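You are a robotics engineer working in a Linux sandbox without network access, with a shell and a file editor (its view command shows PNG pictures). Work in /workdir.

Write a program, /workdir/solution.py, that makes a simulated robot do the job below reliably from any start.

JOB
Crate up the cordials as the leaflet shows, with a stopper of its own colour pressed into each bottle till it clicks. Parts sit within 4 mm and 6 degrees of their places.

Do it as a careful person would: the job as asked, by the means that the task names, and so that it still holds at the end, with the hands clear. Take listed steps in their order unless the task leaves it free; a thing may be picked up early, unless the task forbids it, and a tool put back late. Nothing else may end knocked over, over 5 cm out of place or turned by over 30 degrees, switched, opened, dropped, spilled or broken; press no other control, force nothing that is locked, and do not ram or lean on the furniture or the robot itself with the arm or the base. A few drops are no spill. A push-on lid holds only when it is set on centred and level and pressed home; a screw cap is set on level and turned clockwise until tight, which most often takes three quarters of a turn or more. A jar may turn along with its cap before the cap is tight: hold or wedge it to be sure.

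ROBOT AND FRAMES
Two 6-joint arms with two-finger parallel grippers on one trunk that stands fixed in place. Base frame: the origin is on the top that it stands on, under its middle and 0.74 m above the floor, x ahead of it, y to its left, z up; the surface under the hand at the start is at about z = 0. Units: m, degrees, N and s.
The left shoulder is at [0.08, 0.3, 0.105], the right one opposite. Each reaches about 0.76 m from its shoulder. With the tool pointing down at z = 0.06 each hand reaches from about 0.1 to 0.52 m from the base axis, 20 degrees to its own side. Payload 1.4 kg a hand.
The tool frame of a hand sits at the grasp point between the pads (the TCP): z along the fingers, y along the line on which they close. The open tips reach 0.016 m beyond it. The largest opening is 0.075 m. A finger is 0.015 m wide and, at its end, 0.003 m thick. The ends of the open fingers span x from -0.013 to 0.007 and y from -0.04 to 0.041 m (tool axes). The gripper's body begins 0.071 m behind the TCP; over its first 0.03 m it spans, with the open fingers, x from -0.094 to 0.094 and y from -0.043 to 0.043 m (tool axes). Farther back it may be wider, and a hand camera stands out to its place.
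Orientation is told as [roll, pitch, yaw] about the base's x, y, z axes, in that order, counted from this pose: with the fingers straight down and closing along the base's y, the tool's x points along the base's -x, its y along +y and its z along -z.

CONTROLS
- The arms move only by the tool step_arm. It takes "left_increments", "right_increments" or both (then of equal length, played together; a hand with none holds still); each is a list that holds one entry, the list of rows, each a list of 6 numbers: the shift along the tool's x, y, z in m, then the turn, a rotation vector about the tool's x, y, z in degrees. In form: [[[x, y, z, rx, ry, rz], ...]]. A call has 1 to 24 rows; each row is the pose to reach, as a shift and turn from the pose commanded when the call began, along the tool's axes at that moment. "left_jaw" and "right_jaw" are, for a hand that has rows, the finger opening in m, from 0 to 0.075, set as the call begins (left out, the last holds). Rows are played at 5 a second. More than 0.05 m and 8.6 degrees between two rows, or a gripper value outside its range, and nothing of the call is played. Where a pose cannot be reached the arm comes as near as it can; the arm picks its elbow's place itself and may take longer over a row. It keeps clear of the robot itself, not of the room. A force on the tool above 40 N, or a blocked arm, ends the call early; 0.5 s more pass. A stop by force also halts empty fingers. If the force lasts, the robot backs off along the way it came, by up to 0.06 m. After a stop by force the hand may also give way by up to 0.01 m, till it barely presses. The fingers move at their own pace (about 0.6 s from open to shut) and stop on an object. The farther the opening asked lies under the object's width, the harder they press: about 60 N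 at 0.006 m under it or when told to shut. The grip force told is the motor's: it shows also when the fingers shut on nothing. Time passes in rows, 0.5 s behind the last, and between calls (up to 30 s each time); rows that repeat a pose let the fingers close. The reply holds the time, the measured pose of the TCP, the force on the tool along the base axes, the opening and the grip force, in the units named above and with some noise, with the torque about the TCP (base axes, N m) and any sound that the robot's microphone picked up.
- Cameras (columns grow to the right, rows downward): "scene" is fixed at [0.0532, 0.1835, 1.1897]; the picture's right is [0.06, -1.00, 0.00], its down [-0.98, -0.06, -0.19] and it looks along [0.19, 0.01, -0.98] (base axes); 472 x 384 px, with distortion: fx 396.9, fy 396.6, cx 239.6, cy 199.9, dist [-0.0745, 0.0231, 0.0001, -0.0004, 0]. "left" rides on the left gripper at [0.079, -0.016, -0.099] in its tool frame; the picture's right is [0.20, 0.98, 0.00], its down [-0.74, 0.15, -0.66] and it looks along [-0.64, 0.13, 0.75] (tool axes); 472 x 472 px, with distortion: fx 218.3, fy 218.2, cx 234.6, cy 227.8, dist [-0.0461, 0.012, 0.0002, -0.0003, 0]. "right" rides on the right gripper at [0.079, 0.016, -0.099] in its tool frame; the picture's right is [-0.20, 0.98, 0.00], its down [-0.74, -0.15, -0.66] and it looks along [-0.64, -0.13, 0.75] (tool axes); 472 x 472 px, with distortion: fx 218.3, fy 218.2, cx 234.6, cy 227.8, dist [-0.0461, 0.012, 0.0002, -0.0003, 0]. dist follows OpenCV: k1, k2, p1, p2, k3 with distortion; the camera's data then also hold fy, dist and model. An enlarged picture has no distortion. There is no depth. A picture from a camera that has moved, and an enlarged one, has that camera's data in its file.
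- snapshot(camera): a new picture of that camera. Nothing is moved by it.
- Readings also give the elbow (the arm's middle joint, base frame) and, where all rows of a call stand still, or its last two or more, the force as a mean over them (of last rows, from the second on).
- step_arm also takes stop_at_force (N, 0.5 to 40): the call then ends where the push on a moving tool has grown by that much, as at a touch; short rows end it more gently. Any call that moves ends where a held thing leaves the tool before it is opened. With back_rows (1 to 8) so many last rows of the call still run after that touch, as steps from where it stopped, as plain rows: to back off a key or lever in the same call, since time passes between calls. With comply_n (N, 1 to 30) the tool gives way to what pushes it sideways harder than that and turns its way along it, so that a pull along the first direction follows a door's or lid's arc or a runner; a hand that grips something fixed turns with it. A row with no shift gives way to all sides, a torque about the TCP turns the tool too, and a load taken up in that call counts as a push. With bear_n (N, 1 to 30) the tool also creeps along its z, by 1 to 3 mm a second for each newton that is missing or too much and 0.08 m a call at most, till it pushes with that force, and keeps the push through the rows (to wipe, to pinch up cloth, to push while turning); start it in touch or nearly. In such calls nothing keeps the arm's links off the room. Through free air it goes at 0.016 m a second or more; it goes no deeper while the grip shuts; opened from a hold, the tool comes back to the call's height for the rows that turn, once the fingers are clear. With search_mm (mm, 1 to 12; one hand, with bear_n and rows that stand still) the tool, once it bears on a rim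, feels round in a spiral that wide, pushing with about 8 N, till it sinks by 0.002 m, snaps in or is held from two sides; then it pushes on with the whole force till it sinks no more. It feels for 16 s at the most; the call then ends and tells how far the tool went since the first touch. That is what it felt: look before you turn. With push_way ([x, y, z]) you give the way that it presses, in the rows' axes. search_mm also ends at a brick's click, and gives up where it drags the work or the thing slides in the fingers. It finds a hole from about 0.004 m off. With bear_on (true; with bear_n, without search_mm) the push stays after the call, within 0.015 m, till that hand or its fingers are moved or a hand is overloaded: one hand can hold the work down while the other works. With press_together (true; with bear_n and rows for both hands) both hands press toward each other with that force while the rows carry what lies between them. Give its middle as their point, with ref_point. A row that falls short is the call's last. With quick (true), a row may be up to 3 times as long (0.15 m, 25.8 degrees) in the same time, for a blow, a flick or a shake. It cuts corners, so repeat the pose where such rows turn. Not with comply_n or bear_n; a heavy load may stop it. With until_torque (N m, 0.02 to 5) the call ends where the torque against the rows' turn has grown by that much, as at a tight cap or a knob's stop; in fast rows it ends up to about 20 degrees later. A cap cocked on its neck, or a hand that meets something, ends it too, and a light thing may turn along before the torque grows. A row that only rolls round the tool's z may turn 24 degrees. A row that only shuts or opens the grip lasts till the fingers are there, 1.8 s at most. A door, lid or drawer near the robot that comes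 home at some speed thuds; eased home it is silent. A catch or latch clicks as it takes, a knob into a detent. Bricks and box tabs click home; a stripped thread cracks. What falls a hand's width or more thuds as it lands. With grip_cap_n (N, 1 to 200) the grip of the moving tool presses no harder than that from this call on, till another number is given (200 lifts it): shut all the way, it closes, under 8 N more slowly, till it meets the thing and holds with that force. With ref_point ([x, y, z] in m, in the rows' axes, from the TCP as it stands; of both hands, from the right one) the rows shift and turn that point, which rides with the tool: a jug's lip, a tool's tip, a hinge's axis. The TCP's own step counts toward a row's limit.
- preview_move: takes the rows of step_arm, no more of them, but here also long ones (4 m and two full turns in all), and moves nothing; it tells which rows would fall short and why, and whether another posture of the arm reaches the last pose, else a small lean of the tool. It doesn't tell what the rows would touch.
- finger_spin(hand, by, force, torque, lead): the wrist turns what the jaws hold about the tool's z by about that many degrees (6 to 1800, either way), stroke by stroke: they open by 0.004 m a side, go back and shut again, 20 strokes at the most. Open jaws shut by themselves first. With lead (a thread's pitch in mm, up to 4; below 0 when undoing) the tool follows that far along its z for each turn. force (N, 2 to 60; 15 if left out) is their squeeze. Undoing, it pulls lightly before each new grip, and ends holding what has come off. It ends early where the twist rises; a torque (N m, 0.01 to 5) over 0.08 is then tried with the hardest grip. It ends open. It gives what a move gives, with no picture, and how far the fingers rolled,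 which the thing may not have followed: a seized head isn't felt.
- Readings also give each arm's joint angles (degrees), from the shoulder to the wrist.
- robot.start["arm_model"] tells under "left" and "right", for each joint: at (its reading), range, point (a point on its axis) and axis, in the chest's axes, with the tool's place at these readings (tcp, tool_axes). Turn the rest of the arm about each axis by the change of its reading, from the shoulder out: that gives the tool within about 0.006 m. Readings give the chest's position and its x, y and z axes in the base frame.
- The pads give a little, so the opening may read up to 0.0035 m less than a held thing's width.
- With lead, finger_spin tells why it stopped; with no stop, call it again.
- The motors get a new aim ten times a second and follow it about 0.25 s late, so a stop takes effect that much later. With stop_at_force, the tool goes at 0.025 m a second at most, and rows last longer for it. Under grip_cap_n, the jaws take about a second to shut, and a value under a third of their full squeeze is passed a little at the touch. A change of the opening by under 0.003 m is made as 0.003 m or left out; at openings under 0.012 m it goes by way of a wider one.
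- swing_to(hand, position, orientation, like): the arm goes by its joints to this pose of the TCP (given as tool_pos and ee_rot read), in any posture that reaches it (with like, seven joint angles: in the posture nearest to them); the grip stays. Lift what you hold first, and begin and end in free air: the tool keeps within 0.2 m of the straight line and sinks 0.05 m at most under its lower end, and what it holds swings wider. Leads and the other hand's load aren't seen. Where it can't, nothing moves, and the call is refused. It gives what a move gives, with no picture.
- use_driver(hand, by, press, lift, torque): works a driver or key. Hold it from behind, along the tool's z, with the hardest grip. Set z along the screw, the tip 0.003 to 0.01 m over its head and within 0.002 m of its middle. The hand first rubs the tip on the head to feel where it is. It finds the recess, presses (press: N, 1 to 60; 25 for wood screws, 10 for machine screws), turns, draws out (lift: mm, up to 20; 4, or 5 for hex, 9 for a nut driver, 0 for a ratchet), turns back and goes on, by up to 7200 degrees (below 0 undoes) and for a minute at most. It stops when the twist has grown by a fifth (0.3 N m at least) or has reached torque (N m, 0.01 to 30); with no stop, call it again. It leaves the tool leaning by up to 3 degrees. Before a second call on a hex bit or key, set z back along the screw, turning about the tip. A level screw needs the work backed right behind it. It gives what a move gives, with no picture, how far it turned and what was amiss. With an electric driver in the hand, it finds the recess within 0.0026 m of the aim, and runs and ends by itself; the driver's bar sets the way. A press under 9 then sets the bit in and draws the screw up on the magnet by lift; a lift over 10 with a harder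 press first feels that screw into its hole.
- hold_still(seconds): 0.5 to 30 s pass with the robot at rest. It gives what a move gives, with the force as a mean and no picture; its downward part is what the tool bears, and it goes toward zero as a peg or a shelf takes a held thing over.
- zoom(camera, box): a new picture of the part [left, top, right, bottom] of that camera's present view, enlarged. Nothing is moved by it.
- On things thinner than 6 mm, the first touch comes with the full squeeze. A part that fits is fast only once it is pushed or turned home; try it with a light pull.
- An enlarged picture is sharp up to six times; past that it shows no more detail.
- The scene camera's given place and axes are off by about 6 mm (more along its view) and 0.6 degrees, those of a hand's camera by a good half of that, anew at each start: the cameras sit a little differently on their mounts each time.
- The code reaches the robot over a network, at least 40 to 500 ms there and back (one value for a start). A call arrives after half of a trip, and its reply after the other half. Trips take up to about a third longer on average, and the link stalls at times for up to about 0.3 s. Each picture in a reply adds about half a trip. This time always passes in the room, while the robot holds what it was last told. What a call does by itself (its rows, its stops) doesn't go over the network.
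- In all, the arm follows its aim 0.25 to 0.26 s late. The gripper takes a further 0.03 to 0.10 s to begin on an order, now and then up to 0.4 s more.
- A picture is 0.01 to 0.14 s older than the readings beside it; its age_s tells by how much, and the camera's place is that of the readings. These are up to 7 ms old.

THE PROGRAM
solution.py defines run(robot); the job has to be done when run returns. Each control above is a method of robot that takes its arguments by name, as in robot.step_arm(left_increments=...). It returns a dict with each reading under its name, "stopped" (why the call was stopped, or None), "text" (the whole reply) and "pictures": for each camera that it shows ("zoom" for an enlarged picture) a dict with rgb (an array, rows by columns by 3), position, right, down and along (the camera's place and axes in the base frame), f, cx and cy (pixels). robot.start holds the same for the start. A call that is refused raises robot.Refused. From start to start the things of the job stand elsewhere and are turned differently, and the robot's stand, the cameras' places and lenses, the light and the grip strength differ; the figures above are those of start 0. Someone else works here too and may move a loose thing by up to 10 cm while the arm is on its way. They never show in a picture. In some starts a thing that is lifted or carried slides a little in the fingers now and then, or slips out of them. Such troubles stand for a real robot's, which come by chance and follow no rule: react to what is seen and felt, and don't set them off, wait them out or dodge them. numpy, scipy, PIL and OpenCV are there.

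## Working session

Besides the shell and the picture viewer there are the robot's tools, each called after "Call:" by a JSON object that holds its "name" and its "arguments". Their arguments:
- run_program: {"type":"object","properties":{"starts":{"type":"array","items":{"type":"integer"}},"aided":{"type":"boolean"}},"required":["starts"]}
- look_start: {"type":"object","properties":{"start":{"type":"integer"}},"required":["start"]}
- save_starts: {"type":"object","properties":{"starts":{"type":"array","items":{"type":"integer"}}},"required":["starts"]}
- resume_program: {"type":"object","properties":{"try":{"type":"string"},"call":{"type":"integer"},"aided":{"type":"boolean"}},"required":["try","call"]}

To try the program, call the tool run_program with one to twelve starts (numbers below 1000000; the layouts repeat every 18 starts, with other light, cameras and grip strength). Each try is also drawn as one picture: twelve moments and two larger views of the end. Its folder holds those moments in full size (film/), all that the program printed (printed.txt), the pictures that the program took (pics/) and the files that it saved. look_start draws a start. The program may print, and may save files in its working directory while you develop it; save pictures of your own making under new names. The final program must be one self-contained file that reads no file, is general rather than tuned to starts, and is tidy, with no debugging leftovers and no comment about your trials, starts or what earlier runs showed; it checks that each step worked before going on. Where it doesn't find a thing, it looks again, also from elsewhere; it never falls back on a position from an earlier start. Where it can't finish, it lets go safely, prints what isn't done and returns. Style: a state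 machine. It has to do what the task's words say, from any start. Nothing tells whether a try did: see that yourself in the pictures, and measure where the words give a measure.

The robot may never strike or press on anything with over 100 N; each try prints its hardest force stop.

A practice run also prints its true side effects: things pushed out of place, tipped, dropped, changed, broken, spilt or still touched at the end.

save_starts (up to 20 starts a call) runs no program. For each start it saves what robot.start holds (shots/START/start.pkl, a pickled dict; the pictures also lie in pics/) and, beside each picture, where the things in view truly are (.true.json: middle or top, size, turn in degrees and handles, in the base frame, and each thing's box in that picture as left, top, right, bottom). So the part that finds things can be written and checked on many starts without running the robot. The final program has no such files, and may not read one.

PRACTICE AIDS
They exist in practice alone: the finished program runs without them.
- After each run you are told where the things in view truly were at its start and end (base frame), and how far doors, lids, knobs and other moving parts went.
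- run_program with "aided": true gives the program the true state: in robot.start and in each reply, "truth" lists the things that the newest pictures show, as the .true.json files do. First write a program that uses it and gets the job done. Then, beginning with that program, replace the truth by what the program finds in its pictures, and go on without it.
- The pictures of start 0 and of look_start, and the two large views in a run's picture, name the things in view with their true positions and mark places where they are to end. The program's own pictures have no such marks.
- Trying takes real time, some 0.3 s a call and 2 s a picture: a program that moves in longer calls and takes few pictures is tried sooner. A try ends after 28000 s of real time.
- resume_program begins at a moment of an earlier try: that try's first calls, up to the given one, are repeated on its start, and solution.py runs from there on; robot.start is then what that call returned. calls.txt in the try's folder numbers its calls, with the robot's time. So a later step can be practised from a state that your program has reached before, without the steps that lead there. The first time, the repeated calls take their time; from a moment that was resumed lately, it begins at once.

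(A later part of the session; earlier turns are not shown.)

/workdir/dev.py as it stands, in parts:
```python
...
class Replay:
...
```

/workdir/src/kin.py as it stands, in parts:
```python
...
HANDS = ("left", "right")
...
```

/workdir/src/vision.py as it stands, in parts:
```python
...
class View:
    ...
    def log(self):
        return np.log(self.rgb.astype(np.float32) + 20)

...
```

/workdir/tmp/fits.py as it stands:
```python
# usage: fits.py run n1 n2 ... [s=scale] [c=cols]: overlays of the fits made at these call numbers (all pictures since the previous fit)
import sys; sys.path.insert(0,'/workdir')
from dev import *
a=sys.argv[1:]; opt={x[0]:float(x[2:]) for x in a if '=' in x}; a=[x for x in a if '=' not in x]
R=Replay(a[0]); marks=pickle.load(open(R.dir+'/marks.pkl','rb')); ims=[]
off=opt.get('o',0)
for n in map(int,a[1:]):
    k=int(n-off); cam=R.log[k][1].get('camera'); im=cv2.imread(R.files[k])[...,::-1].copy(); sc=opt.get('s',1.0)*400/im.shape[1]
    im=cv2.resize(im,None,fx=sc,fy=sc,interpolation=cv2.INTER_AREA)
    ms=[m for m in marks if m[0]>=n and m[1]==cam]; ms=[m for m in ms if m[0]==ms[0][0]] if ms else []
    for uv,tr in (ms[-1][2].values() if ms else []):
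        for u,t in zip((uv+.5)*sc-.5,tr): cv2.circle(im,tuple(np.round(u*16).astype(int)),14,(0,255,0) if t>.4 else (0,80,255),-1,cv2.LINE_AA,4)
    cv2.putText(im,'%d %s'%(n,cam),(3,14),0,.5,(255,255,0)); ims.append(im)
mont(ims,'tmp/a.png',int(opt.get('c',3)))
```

```bash
cd /workdir && cat src/shapes.py
```

```text
from kin import *

# ---------------------------------------------------------------- shapes
# An edge is an array of samples. Each holds a point, the tangent, a direction across the edge, and the way
# that the colour (log RGB) changes in that direction; a change of zero stands for any.

ANY = np.zeros(3)
LIGHTER, WHITER = unit([1, 1, 1.2]), unit([0.3, 0.5, 1])
HUES = {"plum": unit([0.1, -1, 0.6]), "apple": unit([0.2, 0.55, -1]), "rhubarb": unit([0.7, -1, 0.3])}


class Solid:
    """The convex hull of some corners."""

    def __init__(self, corners):
        planes = np.unique(ConvexHull(corners).equations.round(6), axis=0)
        self.corners, self.normals, self.offsets = np.array(corners), planes[:, :3], planes[:, 3]

    def distance(self, X):
        return (self.normals @ X.T + self.offsets[:, None]).max(0)

    def hides(self, eye, X, margin):
        a = (self.normals @ eye + self.offsets - margin)[:, None]
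        b = self.normals @ X.T + (self.offsets - margin)[:, None]
        t = a / np.where(np.abs(a - b) < 1e-12, 1e-12, a - b)
        return np.where(a > 0, np.where(b > 0, 2, t), 0).max(0) < np.where((a <= 0) & (b > 0), t, 1).min(0)


def corners(xs, ys, zs):
    return np.array([(x, y, z) for x in xs for y in ys for z in zs], float)


def box(xs, ys, zs):
    return Solid(corners(xs, ys, zs))


def circle(radius, z, angles):
    return np.c_[radius * np.cos(angles), radius * np.sin(angles), np.full(len(angles), z)]


def steps(a, b, step):
    """Points from a to b, both included, no farther apart than the step."""
    a, b = np.asarray(a, float), np.asarray(b, float)
    return np.linspace(a, b, int(np.ceil(np.linalg.norm(b - a) / step - 1e-9)) + 1)


def line_edge(a, b, step, across=ANY, change=ANY):
    a, b = np.asarray(a, float), np.asarray(b, float)
    n = int(np.clip(round(norm(b - a) / step), 1, 60))
    edge = np.empty((n, 12))
    edge[:, :3] = a + ((np.arange(n) + 0.5) / n)[:, None] * (b - a)
    edge[:, 3:] = np.concatenate([unit(b - a), across, change])
    return edge


def ring_edge(radius, z, angles, across, change):
    out = circle(1, 0, angles)
    return np.c_[circle(radius, z, angles), circle(1, 0, angles + np.pi / 2),
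                 out * across[0] + UP * across[1], np.tile(change, (len(angles), 1))]


def frame_edges(x, y, z, step, inward):
    """A level rectangle that is lighter on its inner side (1), its outer side (-1) or either (0)."""
    P = np.array([(-x, -y, z), (x, -y, z), (x, y, z), (-x, y, z)])
    return [line_edge(a, b, step, inward * np.cross(UP, unit(b - a)), LIGHTER * abs(inward))
            for a, b in zip(P, np.roll(P, -1, 0))]


def upright_edges(x, y, bottom, top, eye, step):
    """Those upright corners of a box that are on its outline."""
    return [line_edge((i * x, j * y, bottom), (i * x, j * y, top), step)
            for i in (-1, 1) for j in (-1, 1) if (eye[0] * i > x) != (eye[1] * j > y)]


class Shape:
    """Solids for occlusion and collision, and the edges seen from an eye. The origin is under the middle."""
    solids, rests, height, radius = (), (), 0.0, 0.0

    def marks(self, step):
        """The level edges that it can be found by, wherever it is seen from."""
        return []

    def edges(self, eye, step):
        return self.marks(step)

    def distance(self, X):
        return np.min([solid.distance(X) for solid in self.solids], 0)

    def hides(self, eye, X, margin):
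        return np.any([solid.hides(eye, X, margin) for solid in self.solids], 0)


class Crate(Shape):
    outer, inner, height, floor, radius = (0.0965, 0.065), (0.0865, 0.057), 0.074, 0.008, 0.123
    pitch, row, mass = 0.059, 0.0295, 0.0

    def __init__(self):
        (L, W), (l, w), top = self.outer, self.inner, (0, self.height)
        self.solids = [box((-L, L), (s * w, s * W), top) for s in (-1, 1)]
        self.solids += [box((s * l, s * L), (-W, W), top) for s in (-1, 1)]
        self.balls = np.array([(x, y, z, 0.005) for x in steps(0.005 - L, L - 0.005, 0.02) for y in steps(0.005 - W, W - 0.005, 0.02)
                               for z in (0.005, 0.036, 0.069) if abs(x) > l or abs(y) > w])

    def marks(self, step):
        return frame_edges(*self.outer, self.height, step, 1) + frame_edges(*self.inner, self.height, step, -1)

    def edges(self, eye, step):
        return self.marks(step) + upright_edges(*self.outer, 0.005, self.height, eye, step)


class Rack(Shape):
    half, floor, height, radius, pitch = (0.095, 0.066), 0.012, 0.026, 0.117, 0.05

    def __init__(self):
        L, W = self.half
        self.solids = [box((-L, L), (-W, W), (0, self.floor))]
        self.solids += [box((-L, L), k * self.pitch + s * np.array([0.0028, 0.0088]), (self.floor, self.height))
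                        for k in (-1, 0, 1) for s in (-1, 1)]

    def marks(self, step):
        return frame_edges(*self.half, self.floor, step, 0)


class Divider(Shape):
    height, half_thickness, half_slot, slot_end, mass = 0.086, 0.002, 0.0026, 0.0415, 0.04

    def __init__(self, length, slots, slots_up):
        self.half, self.radius = length / 2, np.hypot(length, self.height) / 2
        h, H, s, end = self.half, self.height, self.half_slot, self.slot_end
        self.solids = [box((-h, h), (-self.half_thickness, self.half_thickness), (0, H))]
        slotted = [(h, H)]
        for x in sorted(slots, reverse=True):
            slotted += [(x + s + 0.003, H), (x + s, H - 0.004), (x + s, end),
                        (x - s, end), (x - s, H - 0.004), (x - s - 0.003, H)]
        outline = np.array(slotted + [(-h, H), (-h, 0), (h, 0)])
        self.outline = outline if slots_up else (outline * [1, -1] + [0, H])[::-1]
        self.balls = np.array([(x, 0, z, 0.002) for x in steps(0.002 - h, h - 0.002, 0.014)
                               for z in steps(0.002, H - 0.002, 0.017)])

    def marks(self, step):
        return frame_edges(self.half, self.half_thickness, self.height, step, 1)

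    def edges(self, eye, step):
        t, found = self.half_thickness, []
        for a, b in zip(self.outline, np.roll(self.outline, -1, 0)):
            if norm(b - a) < 0.01:
                continue
            out = unit([b[1] - a[1], 0, a[0] - b[0]])
            rim_seen = out @ (eye - [a[0], 0, a[1]]) > 0
            for side in (-1, 1):
                face_seen = eye[1] * side > t
                if rim_seen or face_seen:
                    change = LIGHTER if face_seen and rim_seen and out[2] > 0.9 else ANY
                    across = out - [0, side, 0] if change is LIGHTER else ANY
                    found.append(line_edge((a[0], side * t, a[1]), (b[0], side * t, b[1]), step, across, change))
        return found


class Block(Shape):
    half, height, radius, pitch, hole = (0.145, 0.02), 0.018, 0.147, 0.048, 0.0098

    def __init__(self):
        L, W = self.half
        self.solids = [box((-L, L), (-W, W), (0, self.height))]

    def marks(self, step):
        hole = ring_edge(self.hole, self.height, np.arange(8) * np.pi / 4, (1, 0), LIGHTER)
        holes = [hole + np.eye(12)[0] * self.pitch * k for k in np.arange(6) - 2.5]
        return frame_edges(*self.half, self.height, step, 1) + holes


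class Leaflet(Shape):
    """A board that faces along -x and leans back on a prop."""
    half, height, radius, front, ridge, back = 0.2103, 0.2663, 0.27, -0.0972, 0.0507, 0.0965

    def __init__(self):
        self.solids = [Solid([(x, y, z) for x, z in ((self.front, 0), (self.ridge, self.height), (self.back, 0))
                              for y in (-self.half, self.half)])]

    def marks(self, step):
        """Its front edge, and spots of paper on its face: these have no tangent."""
        spots = [(self.front + (self.ridge - self.front) * z / self.height, y, z, *np.zeros(9))
                 for z in (0.01, 0.12, 0.24) for y in steps(0.015 - self.half, self.half - 0.015, 0.04)]
        return [self.edges(None, step)[0], np.array(spots)]

    def edges(self, eye, step):
        P = np.array([(self.front, -self.half, 0.0007), (self.front, self.half, 0.0007),
                      (self.ridge, self.half, self.height), (self.ridge, -self.half, self.height)])
        return [line_edge(a, b, step, P.mean(0) - (a + b) / 2, WHITER) for a, b in zip(P, np.roll(P, -1, 0))]


class Turned(Shape):
    """A body of revolution. The profile runs from the bottom up: radius, height, and the paint of the face above."""

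    def __init__(self, profile, hulls, hue):
        self.profile, self.paints = np.array([p[:2] for p in profile]), [p[2] for p in profile]
        self.hue, self.height = hue, self.profile[:, 1].max()
        self.radius = np.hypot(self.height / 2, self.profile[:, 0].max())
        around = np.arange(14) * np.pi / 7
        self.solids = [Solid(np.concatenate([circle(r, z, around) for r, z in hull])) for hull in hulls]
        rise = np.diff(self.profile, axis=0)
        self.normals = unit(np.c_[rise[:, 1], -rise[:, 0]])
        self.patches = np.concatenate([self.band_patches(k) for k, paint in enumerate(self.paints)
                                       if paint in ("colour", "white")])

    def band_patches(self, k):
        """Samples of a painted face: point, normal times area, and 1 where it is white."""
        angles = (np.arange(10) + k / 2) * np.pi / 5
        (r, z), (nr, nz) = self.profile[k:k + 2].mean(0), self.normals[k]
        area = norm(self.profile[k + 1] - self.profile[k]) * r * np.pi / 5
        return np.c_[circle(r, z, angles), circle(nr, nz, angles) * area, np.full(10, self.paints[k] == "white")]

    def contrast(self, paint, beside=None):
        """How the colour changes on to a paint from the one beside it, or from the background."""
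        if paint in ("glass", "bore", "plug"):
            return -self.hue if beside == "colour" else ANY
        if paint == "white":
            return unit(0.5 * WHITER - self.hue) if beside == "colour" else WHITER
        if paint == "colour":
            return self.hue if beside in (None, paint) else -self.contrast(beside, paint)
        return None

    def edges(self, eye, step):
        bearing, away, found = np.arctan2(eye[1], eye[0]), max(np.hypot(eye[0], eye[1]), 1e-6), []
        for k, (nr, nz) in enumerate(self.normals):
            (r0, z0), (r1, z1) = self.profile[k:k + 2]
            change = self.contrast(self.paints[k])
            cosine = (nr * r0 - nz * (eye[2] - z0)) / (nr * away + 1e-12)
            if change is not None and abs(cosine) < 0.97 and z1 - z0 > 0.004:
                for a in bearing + np.arccos(cosine) * np.array([-1, 1]):
                    c, s = np.cos(a), np.sin(a)
                    found.append(line_edge((r0 * c, r0 * s, z0), (r1 * c, r1 * s, z1), step,
                                           (-nr * c, -nr * s, -nz), change))
            if k:
                found += self.ring_edges(k, bearing, away, eye[2], step)
        return found

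    def ring_edges(self, k, bearing, away, level, step):
        r, z = self.profile[k]
        n = int(np.clip(2 * np.pi * r / step, 10, 48))
        angles = (np.arange(n) + 0.5) * 2 * np.pi / n
        facing = self.normals[k - 1:k + 1] @ np.array([away * np.cos(angles) - r, np.full(n, level - z)])
        below, above = facing / np.hypot(away, level - z)
        lower, upper = self.paints[k - 1:k + 1]
        inward = -self.normals[k - 1:k + 1].sum(0)
        rise = np.array([inward[1], -inward[0]])
        both = (below > 0.25) & (above > 0.25) & bool(lower and upper and lower != upper)
        cases = [((below > 0) & (above < 0), inward, self.contrast(lower)),
                 ((above > 0) & (below < 0), inward, self.contrast(upper)),
                 (both, rise, self.contrast(upper, lower) if both.any() else None)]
        return [ring_edge(r, z, bearing + angles[seen], across, change)
                for seen, across, change in cases if change is not None and seen.any()]


class Bottle(Turned):
    mass = 0.38
    rests = (np.eye(4), pose((0, 0, 0.026)) @ turn(1, np.pi / 2) @ pose((0, 0, -0.0825)))

    def __init__(self, flavour):
        profile = [(0, 0, None), (0.026, 0, None), (0.026, 0.025, "colour"), (0.0262, 0.053, "white"),
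                   (0.0262, 0.086, "colour"), (0.0261, 0.097, "colour"), (0.0235, 0.111, "colour"),
                   (0.0158, 0.127, None), (0.013, 0.136, "glass"), (0.013, 0.157, None), (0.0142, 0.158, "glass"),
                   (0.0142, 0.164, "glass"), (0.0132, 0.165, "glass"), (0.0095, 0.165, "bore"), (0.0095, 0.163, None)]
        hulls = [[(0.0262, 0), (0.0262, 0.097), (0.0235, 0.111), (0.012, 0.136)], [(0.014, 0.128), (0.014, 0.165)]]
        super().__init__(profile, hulls, HUES[flavour])
        self.balls = np.r_[[(0, 0, z, 0.027) for z in (0.026, 0.045, 0.064, 0.083, 0.102)],
                           [(0, 0, 0.125, 0.018), (0, 0, 0.15, 0.015)],
                           np.c_[circle(0.02, 0.006, np.arange(10) * np.pi / 5), np.full(10, 0.006)]]


class Stopper(Turned):
    mass, plug = 0.008, 0.015
    rests = (np.eye(4), *(pose((0, 0, z)) @ turn(1, tilt * DEG) @ pose((0, 0, -0.0145))
                          for z, tilt in ((0.015, 90), (0.013, 64), (0.0145, 180))))

    def __init__(self, flavour):
        profile = [(0, 0, "plug"), (0.007, 0, "plug"), (0.0092, 0.0025, "plug"), (0.0092, 0.0146, "colour"),
                   (0.015, 0.0146, "colour"), (0.015, 0.027, "colour"), (0.013, 0.029, "colour"),
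                   (0.007, 0.029, "colour"), (0, 0.029, None)]
        hulls = [[(0.007, 0), (0.0092, 0.0025), (0.0092, 0.015)], [(0.015, 0.015), (0.015, 0.027), (0.013, 0.029)]]
        super().__init__(profile, hulls, HUES[flavour])
        self.balls = np.r_[[(0, 0, 0.009, 0.009)], np.c_[circle(0.008, 0.022, np.arange(6) * np.pi / 3), np.full(6, 0.007)]]
```

```bash
cd /workdir && ./lg 019_start44 563 580 | grep -v "fit scene 0\|fit right 0\|fit left 0" | cut -c1-190; ./py tmp/fits.py 019_start43 579 581 585 591 736 740 s=1
```

```text
 563 go right [-15. 20. -38. -8. 39. 52.] miss [-1. 2.7 0.7]
 565 go left [-80. 4. 19. -59. -6. -7.] miss [ 5.2 -0.4 0.8]
 568 go left [-81. 7. 26. -68. -6. -7.] miss [-0.9 1.5 0.7]
 568 REACH
 570 fit left stopper n73 s0.73 err[ 0.6 -6.8 -0.5] tilt 0.0/0
 570 fit scene stopper n27 s0.69 err[ 1.2 -6.7 -0.5] tilt 0.0/0
 571 glide l miss [-2.8 -0.9 -0.2] push 0.0 F [-0. 2. -1.] jaw 51.8 tilt 0.3
 572 glide l miss [-1.5 -0.3 0.2] push 0.0 F [-0. -0. -1.] jaw 51.8 tilt 0.3
 573 glide l miss [ 0.3 0.9 -0.2] push 0.0 F [-1. 0. 1.] jaw 51.8 tilt 0.2
 574 TRUTH NEW yellow stopper [ 127. -180. 15.] 21.0 180
 574 fit left stopper n72 s0.10 err[-11.8 78.3 -0.5] tilt 0.0/180
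 574 NEG apple stopper left seen 1.00 match -0.43 n72 s0.10 err[-11.8 78.3 -0.5] tilt 0.0/180
 574 TROUBLE the apple stopper is not between the fingers
 574 RECOVER
 576 CHOOSE
 576 APPROACH apple stopper [ 115.2 -101.7 14.5] left lean 36 [ 0. 0. 27.] price 0.7 to [425.4 -22. 157.2]
 577 go left [-80. 7. -11. -31. -7. -7.] miss [ 0. 1.1 -1.8]
 578 NEG apple stopper scene seen 1.00 match -0.96 n12 s0.06 err[-11.8 78.3 -0.5] tilt 0.0/180
 580 fit left stopper n32 s0.01 err[-11.8 78.3 -0.5] tilt 0.0/180
 580 fit scene stopper n27 s0.01 err[-11.7 78.3 -0.5] tilt 0.0/180
 580 NEG apple stopper left seen 0.69 match -0.80 n32 s0.01 err[-11.7 78.3 -0.5] tilt 0.0/180
 580 NEG apple stopper scene seen 1.00 match -0.83 n27 s0.01 err[-11.7 78.3 -0.5] tilt 0.0/180
 580 LOST apple stopper [ 115.3 -101.7 14.5]
```

View /workdir/tmp/a.png

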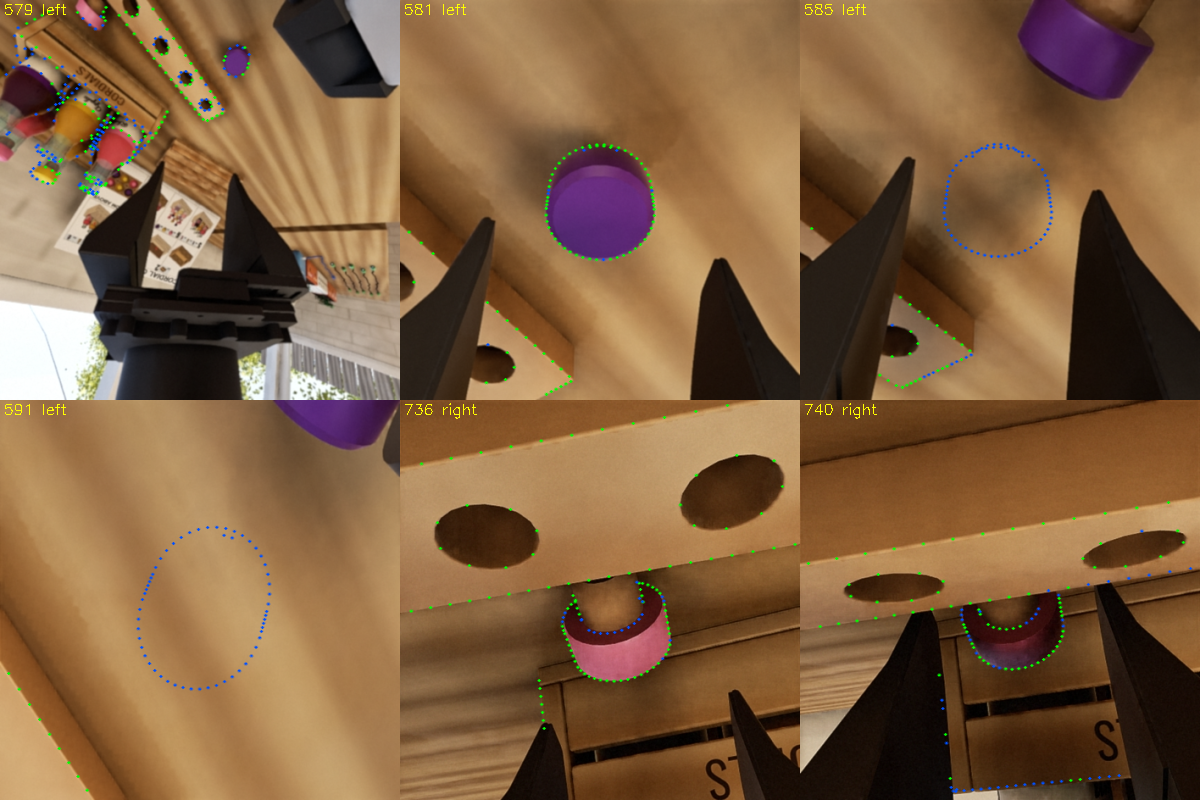

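```bash
cd /workdir && for s in 36 37 41 45 50 53 44; do echo == $s; grep "TROUBLE\|STOPPED\|reach" runs/019_start$s/log.txt | cut -c1-170 | uniq -f2 -c | head -14; done
```

```text
== 36
      1  430  782s STOPPED stopped in row 9 (left hand): the held thing left the tool; the commanded pose is now the measured one
      1  431  783s TROUBLE the left arm was stopped
      1  492  892s TROUBLE the left arm finds no free way
== 37
      1  743 1538s TROUBLE the plum stopper does not go into its place
      1  876 1785s STOPPED stopped in row 3 (left hand): the arm was blocked; the commanded pose is now the measured one
      1  884 1797s TROUBLE the apple stopper did not click
      8  904 1835s TROUBLE the apple stopper can't be set down as it is held
== 41
      1  618 1234s STOPPED stopped in row 5 (left hand): the arm was blocked; the commanded pose is now the measured one
      1  624 1242s TROUBLE the plum stopper did not click
      1  876 1738s TROUBLE no way to bring a apple stopper to its place
== 45
      3   84  181s TROUBLE the left arm finds no free way
      1  122  230s TROUBLE no way to bring a long divider to its place
      1  158  336s TROUBLE the left arm finds no free way
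== 50
      1  440  878s STOPPED stopped in row 24 (left hand): the arm was blocked; the commanded pose is now the measured one
      1  441  879s TROUBLE the left arm was stopped
      1  544 1080s STOPPED stopped in row 12 (right hand): the arm was blocked; the commanded pose is now the measured one
      1  545 1081s TROUBLE the left arm was stopped
      1  547 1087s STOPPED stopped in row 13 (right hand): the arm was blocked; the commanded pose is now the measured one
      1  548 1088s TROUBLE the right arm was stopped
== 53
      1  247  514s STOPPED stopped in row 13 (right hand): the held thing left the tool; the commanded pose is now the measured one
      1  248  515s TROUBLE the right arm was stopped
      9  592 1144s TROUBLE the rhubarb stopper can't be set down as it is held
== 44
      1  574 1152s TROUBLE the apple stopper is not between the fingers
      9  789 1543s TROUBLE no way to bring a apple stopper to its place
```

```bash
cd /workdir && ./lg 019_start50 425 462 | grep -v "fit scene 0\|fit right 0\|fit left 0" | cut -c1-190; echo ......;  ./lg 019_start50 535 556 | grep -v "fit scene 0\|fit right 0\|fit left 0" | cut -c1-190
```

```text
 426 go left [-64. 59. -50. -88. -4. -0.] miss [-3.4 -0.8 -3.4]
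 426 REACH
 427 fit left bottle n62 s0.81 err[ 7.8 -4.7 -0.6] tilt 0.1/0
 428 glide l miss [-2.6 -1. -0.1] push 0.0 F [-4. 7. -2.] jaw 56.1 tilt 0.4
 429 glide l miss [ 0.1 -0.1 1.6] push 0.0 F [ 1. -3. 0.] jaw 56.1 tilt 0.1
 430 glide l miss [ 1.6 2.4 -1.5] push 0.0 F [ 2. -8. 1.] jaw 56.1 tilt 0.3
 431 fit left bottle n90 s0.77 err[ 6. -4.7 -0.6] tilt 0.1/0
 432 glide l miss [3.8 2. 0. ] push 0.0 F [ 1. 2. -0.] jaw 56.1 tilt 0.3
 433 glide l miss [ 2.2 0.4 -2.2] push 0.0 F [ 2. -3. 2.] jaw 56.1 tilt 0.2
 434 glide l miss [ 0.3 1.2 -3.4] push 0.0 F [ 3. -6. -1.] jaw 56.1 tilt 0.6
 435 glide l miss [ 0.2 -0.3 1.1] push 0.0 F [ 2. -3. -1.] jaw 56.1 tilt 0.4
 435 GRASP
 436 LIFT
 437 glide l miss [-0.6 -1.3 2.1] h 21.5 push 0.0 F [-4. 9. -6.] jaw 25.7 tilt 0.4
 438 fit left bottle n88 s0.72 err[ 6.5 -4.5 -1.4] tilt 0.3/0 miss [ -0.4 -371. 21.6]
 439 CARRY
 440 STOPPED stopped in row 24 (left hand): the arm was blocked; the commanded pose is now the measured one
 441 TROUBLE the left arm was stopped
 441 RECOVER
 441 LIFT
 442 glide l miss [-0.1 0.1 -0.6] h 105.7 push 0.0 F [-2. 2. -5.] jaw 25.7 tilt 0.1
 444 fit left bottle n90 s0.70 err[ 6.4 -4.6 0.1] tilt 3.6/3 miss [ 86.7 -265.2 105.2]
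 444 fit scene bottle n33 s0.67 err[ 7.1 -4.9 0.6] tilt 3.5/3 miss [ 87.5 -265.7 105.7]
 445 CARRY
 448 go left [-44. -19. 35. -96. 2. 0.] miss [-1. -0.5 -0.5]
 448 ALIGN
 449 TRUTH NEW leaflet [634. 333. 133.] -96.0 0
 452 fit right bottle n12 s0.46 err[ 3.2 -4.8 -0.4] tilt 0.7/1 | crate n118 s0.41 err[ 5.4 -4.7 -0.4] tilt 0.1/0 miss [ -4.6 0.3 101.5]
 452 fit scene bottle n35 s0.37 err[ 3.1 -4.3 -0.4] tilt 0.8/1 | crate n119 s0.80 err[ 5. -3.9 -0.4] tilt 0.1/0 miss [ -4.5 0.2 101.5]
 453 glide l miss [ 0.9 -0.5 1.9] h 93.9 push 0.0 F [-1. -1. -2.] jaw 25.7 tilt 0.2
 454 glide l miss [ 0.6 -0.4 1. ] h 93.0 push 0.0 F [ 2. -2. -2.] jaw 25.7 tilt 0.3
 455 glide l miss [ 1.6 2.2 -0.6] h 91.4 push 0.0 F [ 4. -1. -2.] jaw 25.7 tilt 0.5
 456 glide l miss [-0.5 0.6 -1. ] h 91.0 push 0.0 F [ 2. -1. -2.] jaw 25.7 tilt 0.3
 457 glide l miss [-0.8 -0.8 -0.4] h 91.6 push 0.0 F [ 1. -2. -2.] jaw 25.7 tilt 0.4
 460 fit right bottle n18 s0.18 err[ 4.1 -4.2 0.1] tilt 0.6/1 | crate n119 s0.49 err[ 5.2 -4.1 -0.4] tilt 0.1/0 miss [-1.1 -0.9 91.1]
 460 fit scene bottle n37 s0.59 err[ 4.3 -4.6 0.2] tilt 0.9/1 | crate n130 s0.81 err[ 5. -3.9 -0.4] tilt 0.1/0 miss [-0.4 -1.8 91.2]
 461 glide l miss [-0.2 -0.3 -0.4] h 91.6 push 0.0 F [-3. 2. -7.] jaw 25.7 tilt 0.2
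 461 LOWER
 462 glide l miss [0. 0.8 0.4] h 87.0 push 0.0 F [ 0. -1. -2.] jaw 25.7 tilt 0.2
......
 536 fit right 
 537 go right [ 16. 33. -10. -59. -3. -5.] miss [ -8.4 -0.3 -13.4]
 537 REACH
 538 fit right stopper n74 s0.09 err[ 7.8 -3.6 -0.3] tilt 0.0/0
 538 BETTER rhubarb stopper [21.3 3.9 0. 0. -0. -0. ] err[ 7.8 -3.6 -0.3] tilt 0.0/0
 538 fit right stopper n63 s0.35 err[29.8 0.6 -0.2] tilt 0.0/0
 538 CHOOSE
 538 APPROACH rhubarb stopper [ 578.8 -167.4 14.8] right lean 36 [ 0. 0. 27.] price 0.7 to [438. -51.3 158.5]
 540 go right [ 15. 43. -62. -23. -3. -5.] miss [ 2.3 4. 20.7]
 541 NEG rhubarb stopper scene seen 1.00 match -0.29 n16 s0.07 err[29.8 0.6 -0.2] tilt 0.0/0
 542 fit scene stopper n34 s0.01 err[29.8 0.6 -0.2] tilt 0.0/0
 542 NEG rhubarb stopper scene seen 1.00 match -0.58 n34 s0.01 err[29.8 0.6 -0.2] tilt 0.0/0
 542 LOST rhubarb stopper [ 578.8 -167.4 14.8]
 543 fit right 
 543 SEARCH
 544 STOPPED stopped in row 12 (right hand): the arm was blocked; the commanded pose is now the measured one
 545 TROUBLE the left arm was stopped
 545 RECOVER
 547 STOPPED stopped in row 13 (right hand): the arm was blocked; the commanded pose is now the measured one
 548 TROUBLE the right arm was stopped
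 548 RECOVER
 550 SEARCH
```

View /workdir/runs/019_start50/film.png

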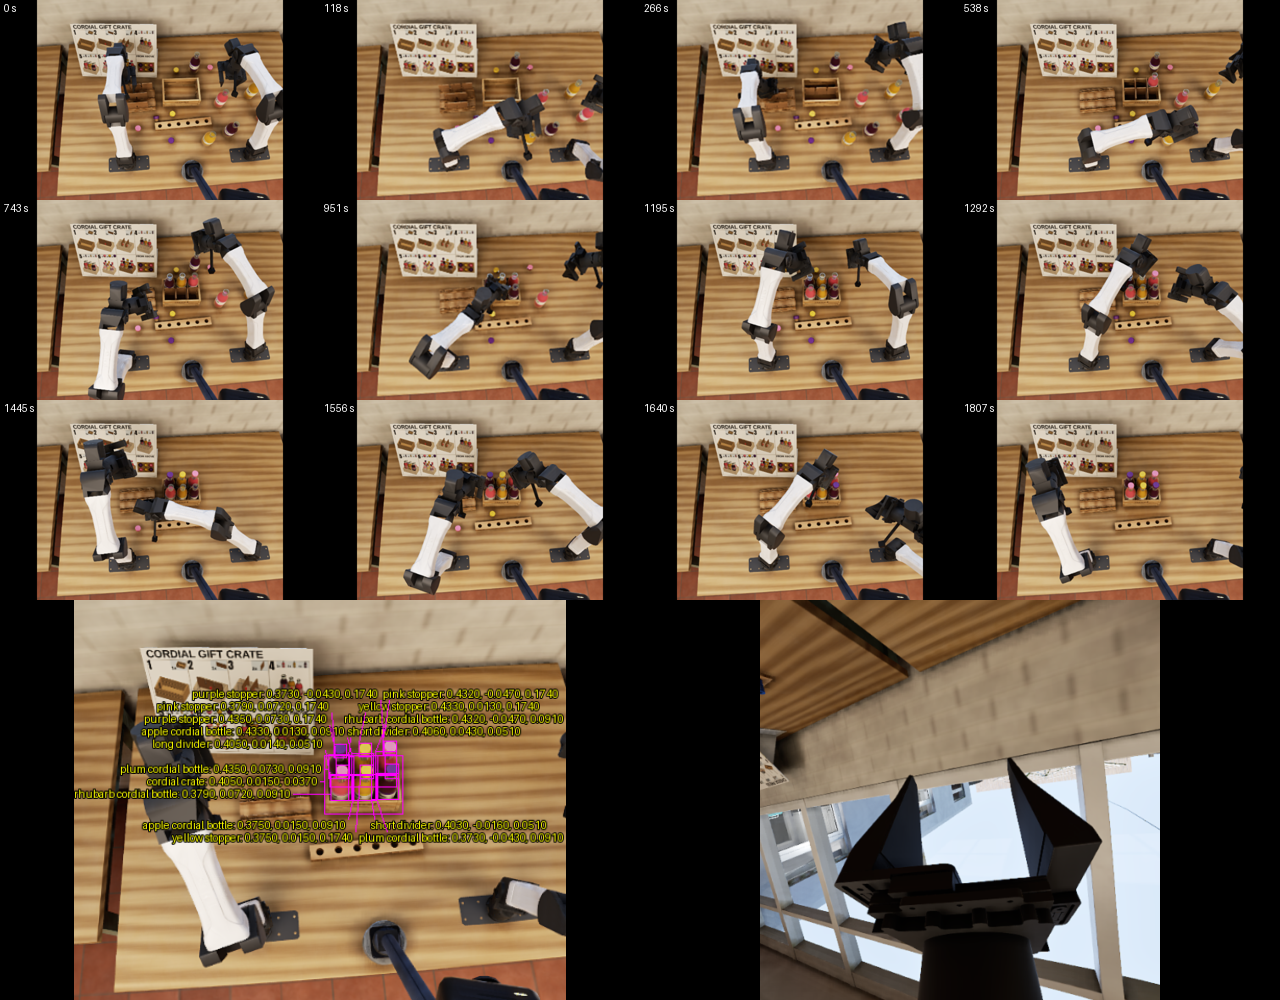

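```bash
cd /workdir && cat tmp/ck.py; cat dev.py | head -70; cat src/kin.py
```

```text
import sys,os,io,zlib,glob; sys.path.insert(0,'/workdir')
from dev import *
import job as J
from job import *
np.set_printoptions(precision=3,suppress=True,linewidth=190)
class _U(pickle.Unpickler):
    def persistent_load(s,n): return getattr(J,n)
def load(run,n):
    fs=sorted(glob.glob('/workdir/runs/%s/ck/*.pkl'%run)); fn=[f for f in fs if int(f[-8:-4])<=n][-1]
    name,b=pickle.load(open(fn,'rb')); return _U(io.BytesIO(zlib.decompress(b))).load()
import sys;sys.path.insert(0,'/workdir/src')
import numpy as np, cv2, pickle, json, glob
from scipy.spatial.transform import Rotation as Rot
from mont import mont
np.set_printoptions(precision=4,suppress=True,linewidth=170)
def camR(p):
    R=np.array([p['right'],p['down'],p['along']]).T
    u,_,vt=np.linalg.svd(R); return u@vt
def proj(p,X,R=None,t=None):
    R=camR(p) if R is None else R; t=np.array(p['position']) if t is None else t
    Y=(np.atleast_2d(X)-t)@R
    z=np.maximum(Y[:,2],1e-3);x=Y[:,0]/z;y=Y[:,1]/z
    if p.get('dist') is not None:
        k1,k2,p1,p2,_=p['dist']; r2=np.minimum(x*x+y*y,3); d=1+k1*r2+k2*r2*r2
        x,y=x*d+2*p1*x*y+p2*(r2+2*x*x),y*d+p1*(r2+2*y*y)+2*p2*x*y
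    return np.c_[p['f']*x+p['cx'],p.get('fy',p['f'])*y+p['cy']]
def Rz(d):
    return Rot.from_euler('z',d,degrees=True).as_matrix()
def box_edges(c,size,yaw):
    s=np.array(size)/2; V=np.array([[i,j,k] for i in(-1,1) for j in(-1,1) for k in(-1,1)])*s
    V=V@Rz(yaw).T+c
    return [(V[a],V[b]) for a in range(8) for b in range(a) if bin(a^b).count('1')==1]
def draw(img,p,segs,col=(0,255,0),R=None,t=None,sc=1):
    for a,b in segs:
        X=a+np.linspace(0,1,12)[:,None]*(b-a)
        uv=(proj(p,X,R,t)+0.5)*sc-0.5
        if np.abs(uv).max()<5000: cv2.polylines(img,[np.round(uv*16).astype(np.int32)],False,col,1,cv2.LINE_AA,4)
def circle(c,r,n=16):
    a=np.linspace(0,2*np.pi,n+1); P=np.c_[r*np.cos(a),r*np.sin(a),0*a]+c
    return list(zip(P[:-1],P[1:]))
def truth(i):
    T={}
    for c in ['scene','left','right']:
        for x in json.load(open(f'/workdir/shots/{i}/pics/000_{c}.true.json'))['things']:
            T[(x['name'],tuple(x['centre']))]=x
    return list(T.values())
def truth_segs(T):
    S=[]
    for x in T:
        c=np.array(x['centre'])
        if 'stopper' in x['name']: S+=circle([c[0],c[1],0.029],0.015)
        elif 'bottle' in x['name']: S+=circle([c[0],c[1],0.165],0.013)+circle([c[0],c[1],0.0],0.026)
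        elif 'leaf' not in x['name']: S+=box_edges(c,x['size'],x['yaw'])
    return S
def pics(run):
    log=pickle.load(open(glob.glob(f'/workdir/runs/{run}')[0]+'/log.pkl','rb')); out=[]; last=log[0][2]
    for n,kw,r in log:
        if 'left_tool_pos' in r: last=r
        if n=='start': continue
        for k,p in r['pictures'].items():
            p=dict(p); p['cam']=kw.get('camera',k); p['r']=last; p['zoom']=k=='zoom'; out.append(p)
    return log,out
def overlay(view,outlines,sc=2,r=1.0):
    from geom import inv
    im=cv2.resize(view.rgb,None,fx=sc,fy=sc,interpolation=cv2.INTER_CUBIC)
    C,J=view.camera()
    for o in outlines:
        o.linearise(C,J); o.match(1)
        for u,t in zip((o.uv+.5)*sc-.5,o.trust):
            cv2.circle(im,tuple(np.round(u*16).astype(int)),int(16*r),(0,255,0) if t>.4 else (0,80,255),-1,cv2.LINE_AA,4)
    return im
FLAV=dict(purple='plum',yellow='apple',pink='rhubarb',plum='plum',apple='apple',rhubarb='rhubarb')
def ortho(view,O,U,V,ur,vr,res=1e-4,grid=.005):
    us=np.arange(ur[0],ur[1],res);vs=np.arange(vr[1],vr[0],-res)
    X=np.array(O)+us[None,:,None]*np.array(U)+vs[:,None,None]*np.array(V)
    uv=view.pixels(X.reshape(-1,3)).reshape(len(vs),len(us),2).astype(np.float32)
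    im=cv2.remap(view.rgb,uv,None,cv2.INTER_CUBIC); im=np.clip(im*1.25,0,255).astype(np.uint8); ov=im.copy()
    for u in np.arange(np.ceil(ur[0]/grid),ur[1]/grid)*grid:
        x=int(round((u-ur[0])/res));cv2.line(ov,(x,0),(x,len(vs)),(0,255,255),1);cv2.putText(im,'%d'%round(u*1e3),(x+1,10),0,.35,(0,255,255))
    for v in np.arange(np.ceil(vr[0]/grid),vr[1]/grid)*grid:
from geom import *

# ---------------------------------------------------------------- arm kinematics
# Joint angles are counted about the axes below, from the posture with the upper arm upright and the fingers down.

HANDS = ("left", "right")
CAMERAS = HANDS + ("scene",)
SIDE = {"left": 1, "right": -1}
OTHER = {"left": "right", "right": "left"}
JOINT_AXES = (2, 1, 1, 1, 0, 2)
JOINT_PLACES = np.array([[0, 0, 0], [0.02, 0, 0.105], [0, 0, 0.264], [0.245, 0, 0.06], [0, 0, -0.074], [0, 0, 0]])
WRIST_TO_TOOL = pose([-0.0439, 0, -0.1663], TOOL_DOWN)
PAD_MIDDLE, FINGER_END, FINGER_SIDES = -0.003, 0.016, np.array([-0.013, 0.007])
READING_ZERO = np.array([0, 0, 90, 90, 90, 0])
READING_SIGN = {"left": np.array([-1, 1, 1, 1, 1, 1]), "right": np.array([1, 1, 1, 1, -1, -1])}
LOWEST = np.radians([-140, -88, -70, -150, -70, -118])
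HIGHEST = np.radians([140, 118, 85, -2, 70, 118])
LINK_MASSES = ((1, 1.3, (0, 0, 0.13)), (2, 1.0, (0.12, 0, 0.03)), (3, 0.4, (0.04, 0, -0.074)), (5, 1.0, (0, 0, -0.065)))


def link_frames(foot, q):
    """Frames of the six links and of the tool, for one posture or a stack of them."""
    T, frames = foot, []
    for k, axis in enumerate(JOINT_AXES):
        link = turn(axis, q[..., k])
        link[..., :3, 3] = JOINT_PLACES[k]
        T = T @ link
        frames.append(T)
    return np.stack(frames + [T @ WRIST_TO_TOOL], -3)


def forward(foot, q):
    return link_frames(foot, q)[..., 6, :, :]


def inverse(foot, T):
    """Joint angles for tool poses, limits aside; NaN where the arm is too short."""
    W = inv(foot) @ T @ inv(WRIST_TO_TOOL)
    swivel = np.arctan2(W[..., 1, 3], W[..., 0, 3])
    W = turn(2, -swivel) @ W
    pitch = np.arctan2(W[..., 0, 2], W[..., 2, 2])
    drop, upper = -JOINT_PLACES[4, 2], JOINT_PLACES[2, 2]
    fore, crook = norm(JOINT_PLACES[3]), np.arctan2(JOINT_PLACES[3, 0], JOINT_PLACES[3, 2])
    x = W[..., 0, 3] + drop * np.sin(pitch) - JOINT_PLACES[1, 0]
    z = W[..., 2, 3] + drop * np.cos(pitch) - JOINT_PLACES[1, 2]
    cosine = (x * x + z * z - upper ** 2 - fore ** 2) / (2 * upper * fore)
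    bend = np.arccos(np.where(np.abs(cosine) < 0.99, cosine, np.nan))
    shoulder = np.arctan2(x, z) - np.arctan2(fore * np.sin(bend), upper + fore * np.cos(bend))
    elbow = bend - crook
    return np.stack([swivel, shoulder, elbow, wrap(pitch - shoulder - elbow + 1.5) - 1.5,
                     -np.arcsin(np.clip(W[..., 1, 2], -1, 1)), np.arctan2(W[..., 1, 0], W[..., 1, 1])], -1)


def stretch(q):
    """The angle that the elbow lacks of being straight."""
    return q[..., 2] + np.arctan2(JOINT_PLACES[3, 0], JOINT_PLACES[3, 2])


def joint_twists(frames):
    """Motion in the base frame (shift at the origin, turn) for each joint, as six columns."""
    axes = np.array([frames[k, :3, axis] for k, axis in enumerate(JOINT_AXES)])
    return np.r_[np.cross(frames[:6, :3, 3], axes).T, axes.T]


def joint_torques(frames, point, force):
    """Torque on each joint from a force at a point."""
    return joint_twists(frames).T @ np.r_[force, np.cross(point, force)]


def weight_torques(frames):
    torques = np.zeros(6)
    for link, mass, middle in LINK_MASSES:
        torques[:link + 1] += joint_torques(frames, apply(frames[link], middle), -9.81 * mass * UP)[:link + 1]
    return torques


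def ball_chain(a, b, radius, gap=1.2):
    a, b = np.array(a, float), np.array(b, float)
    return [(*p, radius) for p in np.linspace(a, b, int(np.ceil(norm(b - a) / radius / gap)) + 1)]


# The robot's body as balls (x, y, z, radius): for each link, for the hand in the tool's frame, for one shut finger.
LINK_BALLS = [np.array(balls) for balls in (
    ball_chain((0, 0, 0.04), (0.015, 0, 0.1), 0.052),
    ball_chain((0, 0, 0.04), (0, 0, 0.21), 0.042) + [(0, 0, 0.264, 0.056)],
    [(0.045, 0, 0.045, 0.056)] + ball_chain((0.09, 0, 0.06), (0.21, 0, 0.06), 0.036),
    [(0, 0, 0, 0.045), (0.05, 0, -0.025, 0.038), (0.062, 0, -0.074, 0.042)])]
PALM_BALLS = np.array(
    ball_chain((-0.044, 0, -0.1), (-0.044, 0, -0.175), 0.035) + [(-0.088, 0, -0.093, 0.022)]
    + [ball for y in (-0.031, -0.01, 0.01, 0.031) for ball in ball_chain((-0.08, y, -0.07), (-0.007, y, -0.07), 0.015)])
CAMERA_BALLS = np.array(ball_chain((-0.005, 0, -0.124), (0.065, -0.014, -0.114), 0.009, 1.6) + [(0.087, -0.018, -0.108, 0.02)])
FINGER_BALLS = np.array([ball for z, r, x0, x1 in (
    (0.013, 0.003, -0.012, 0.006), (0.007, 0.0035, -0.016, 0.006), (0, 0.0045, -0.022, 0.007),
    (-0.008, 0.0055, -0.029, 0.008), (-0.018, 0.007, -0.039, 0.009), (-0.03, 0.0095, -0.058, 0.011),
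    (-0.047, 0.014, -0.096, 0.013), (-0.058, 0.016, -0.096, 0.014)) for ball in ball_chain((x0 + r, r, z), (x1 - r, r, z), r, 1.4)])
STAND_BALLS = np.array([(0, 0, 0.02, 0.055), (-0.11, 0, 0.66, 0.07)] + ball_chain((0, 0, 0.07), (-0.17, 0, 0.58), 0.03, 1.5)
                       + [(0.055, side * y, 0.02, 0.045) for side in (-1, 1) for y in (0.235, 0.365)])


def finger_balls(jaw):
    finger = FINGER_BALLS + [0, jaw / 2, 0, 0]
    return np.r_[finger, finger * [1, -1, 1, 1]]


def hand_balls(hand, jaw):
    return np.r_[PALM_BALLS, CAMERA_BALLS * [1, SIDE[hand], 1, 1], finger_balls(jaw)]


def moved_balls(T, balls):
    centres = apply(T, balls[:, :3])
    return np.concatenate([centres, np.broadcast_to(balls[:, 3:], centres.shape[:-1] + (1,))], -1)


def arm_balls(frames, on_tool):
    """Balls of the links and of what rides on the tool, for the frames of one posture or of a stack."""
    parts = [moved_balls(frames[..., k, :, :], balls) for k, balls in enumerate(LINK_BALLS)]
    return np.concatenate(parts + [moved_balls(frames[..., 6, :, :], on_tool)], -2)
```

```bash
cd /workdir && cat > tmp/raw.py <<'E'
# raw.py run a b : raw readings of move calls
from ck import *
run=sys.argv[1]; a,b=int(sys.argv[2]),int(sys.argv[3]); R=Replay(run)
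np.set_printoptions(precision=1,suppress=True,linewidth=220)
for k in range(a,b+1):
    n,kw,r=R.log[k][:3]
    if 'left_tool_pos' not in r: continue
    hs=[h for h in HANDS if h+'_increments' in kw or kw.get('hand')==h]
    print(k,n,hs,[len(kw[h+'_increments'][0]) for h in hs if h+'_increments' in kw],'t',r['time_s'],r.get('stopped') and r['stopped'][:60])
    for h in HANDS:
        if h in hs or r.get('stopped'): print('    ',h,np.array(r[h+'_tool_pos'])*1e3,np.array(r[h+'_ee_rot']),'F',np.array(r[h+'_ft_force']),'q',np.delete(r[h+'_joint angles'],2),'jaw %.1f'%(r[h+'_grip_width']*1e3))
    if len(sys.argv)>4:
        for h in hs:
            if h+'_increments' in kw: print(np.array(kw[h+'_increments'][0])*[1e3,1e3,1e3,1,1,1])
E
./py tmp/raw.py 019_start50 436 448; ./py tmp/raw.py 019_start50 531 550
```

```text
436 step_arm ['left'] [5] t 867.0 None
     left [ 367.  -360.3  171.9] [  33.9  -83.5 -104. ] F [-2.7  5.8 -0.3] q [ 64.   57.   49.1 -10.7  84.1  -4.2] jaw 25.7
437 step_arm ['left'] [14] t 870.6 None
     left [ 365.9 -360.8  203.4] [  36.6  -83.6 -106.7] F [-3.7  9.1 -6.2] q [64.1 57.1 41.9 -3.9 84.2 -4.4] jaw 25.7
440 step_arm ['left'] [24] t 878.4 stopped in row 24 (left hand): the arm was blocked; the comm
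     left [ 461.  -260.7  283.5] [ 23.1 -80.6 -82.7] F [-1.1 -0.1 -2.8] q [53.3 50.1 33.1 15.5 83.9 -4.6] jaw 25.7
     right [  82.3 -103.1  305.4] [ 24.6 -25.3  35.2] F [ 0.  -0.3 -0.6] q [ 71.5 -24.3  83.7  86.4  84.   32.6] jaw 74.6
441 swing_to ['left'] [] t 879.4 None
     left [ 461.3 -260.8  283.2] [ 23.4 -80.6 -83.1] F [-2.3  2.8 -5.1] q [53.2 50.1 33.2 15.3 83.9 -4.7] jaw 25.7
442 step_arm ['left'] [6] t 881.5 None
     left [ 460.8 -260.5  285. ] [ 23.7 -80.7 -83.4] F [-2.   1.8 -4.7] q [53.2 50.1 32.8 15.6 83.9 -4.7] jaw 25.7
446 step_arm ['left'] [24] t 889.3 None
     left [ 370.9 -121.4  381.6] [ 26.2 -82.7 -79.1] F [ 1.2 -0.3 -2.4] q [54.4  7.1 76.8 12.7 91.7 -3.1] jaw 25.7
447 step_arm ['left'] [24] t 894.9 None
     left [332.6   6.7 320.6] [ 25.2 -84.  -70.3] F [-1.8  1.2 -3.5] q [ 48.9 -23.1 117.9   0.6  93.9  -2.2] jaw 25.7
448 step_arm ['left'] [6] t 896.9 None
     left [365.1  12.3 278.4] [ 31.6 -83.8 -75.2] F [-1.7 -0.8 -1.6] q [ 43.8 -19.5 125.4 -10.6  90.3  -3.2] jaw 25.7
532 step_arm ['left'] [7] t 1052.3 None
     left [374.5  68.  241.1] [  2.2 -48.1 -47.2] F [-4.8  1.3 -4.7] q [34.1 -4.5 93.1 43.7 82.4 -8.8] jaw 56.4
533 step_arm ['left'] [10] t 1055.1 None
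     left [399.1 116.  272.5] [  9.1 -57.1 -76.8] F [-3.2 -1.1 -2.4] q [ 15.3  -2.7  87.4  50.3  49.2 -39. ] jaw 74.9
534 step_arm ['right'] [18] t 1059.7 None
     right [ 549.5 -176.1  214.5] [  0.3 -32.9  11.6] F [4.5 0.  3.3] q [14.4 45.7 21.5 80.  91.3  2.4] jaw 51.8
537 step_arm ['right'] [17] t 1065.0 None
     right [ 537.4 -175.4   44.6] [  0.  -29.6  11.7] F [-2.4 -1.9 -3.8] q [14.9 33.5 81.7 35.2 91.5  2.8] jaw 51.8
539 step_arm ['right'] [24] t 1072.6 None
     right [ 540.8 -176.2  218.3] [  0.3 -31.7  11.5] F [-2.  -0.8  0.1] q [14.7 47.6 16.1 84.7 91.4  2.7] jaw 51.8
540 step_arm ['right'] [7] t 1074.8 None
     right [ 572.4 -169.7  236.4] [  1.1 -40.9  10.7] F [4.9 2.  6. ] q [14.4 53.2  3.8 82.  91.3  2.8] jaw 51.8
544 step_arm ['left'] [23] t 1079.9 stopped in row 12 (right hand): the arm was blocked; the com
     left [457.3 383.2 297.6] [ 10.1 -55.9 -24.9] F [-0.1 -0.8 -0.7] q [-20.   -1.2  80.9  48.6  63.2 -26.3] jaw 74.9
     right [ 572.6 -169.3  161.5] [  0.1 -29.6  11.4] F [-11.6  -3.   -8.7] q [14.5 54.4 17.4 78.6 91.4  2.8] jaw 51.8
545 swing_to ['left'] [] t 1081.1 None
     left [457.4 382.4 298.1] [ 10.1 -55.9 -24.9] F [ 0.1  0.3 -0.2] q [-19.9  -1.3  80.9  48.5  63.2 -26.3] jaw 74.9
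546 step_arm ['right'] [5] t 1082.8 None
     right [ 562.5 -171.9  154.3] [ -0.1 -26.5  11.5] F [-1.9 -1.2 -2.8] q [14.5 55.7 15.5 82.3 91.4  2.7] jaw 51.8
547 step_arm ['right'] [13] t 1086.8 stopped in row 13 (right hand): the arm was blocked; the com
     left [457.4 382.5 298.2] [ 10.1 -55.9 -24.9] F [ 0.4 -0.1 -0.1] q [-19.9  -1.2  80.9  48.6  63.2 -26.3] jaw 74.9
     right [ 558.3 -170.9  154.5] [  0.  -25.7  11.7] F [2.2 0.4 0. ] q [14.7 56.1 14.6 83.7 91.3  2.7] jaw 51.8
548 swing_to ['right'] [] t 1087.8 None
     right [ 544.8 -174.8  119. ] [ -0.5 -18.2  11.9] F [ 4.6  0.7 -0.1] q [14.7 58.2 17.9 85.8 91.4  2.7] jaw 51.8
549 step_arm ['right'] [5] t 1089.7 None
     right [ 546.9 -174.4  125.2] [ -0.5 -19.4  11.9] F [4.2 0.7 1.1] q [14.7 56.7 19.7 84.3 91.4  2.7] jaw 51.8
550 step_arm ['right'] [12] t 1093.0 None
     right [ 548.7 -174.6  228.8] [  0.7 -36.   11.3] F [5.9 1.2 3.7] q [14.6 40.3 29.  74.7 91.3  2.7] jaw 51.8
```

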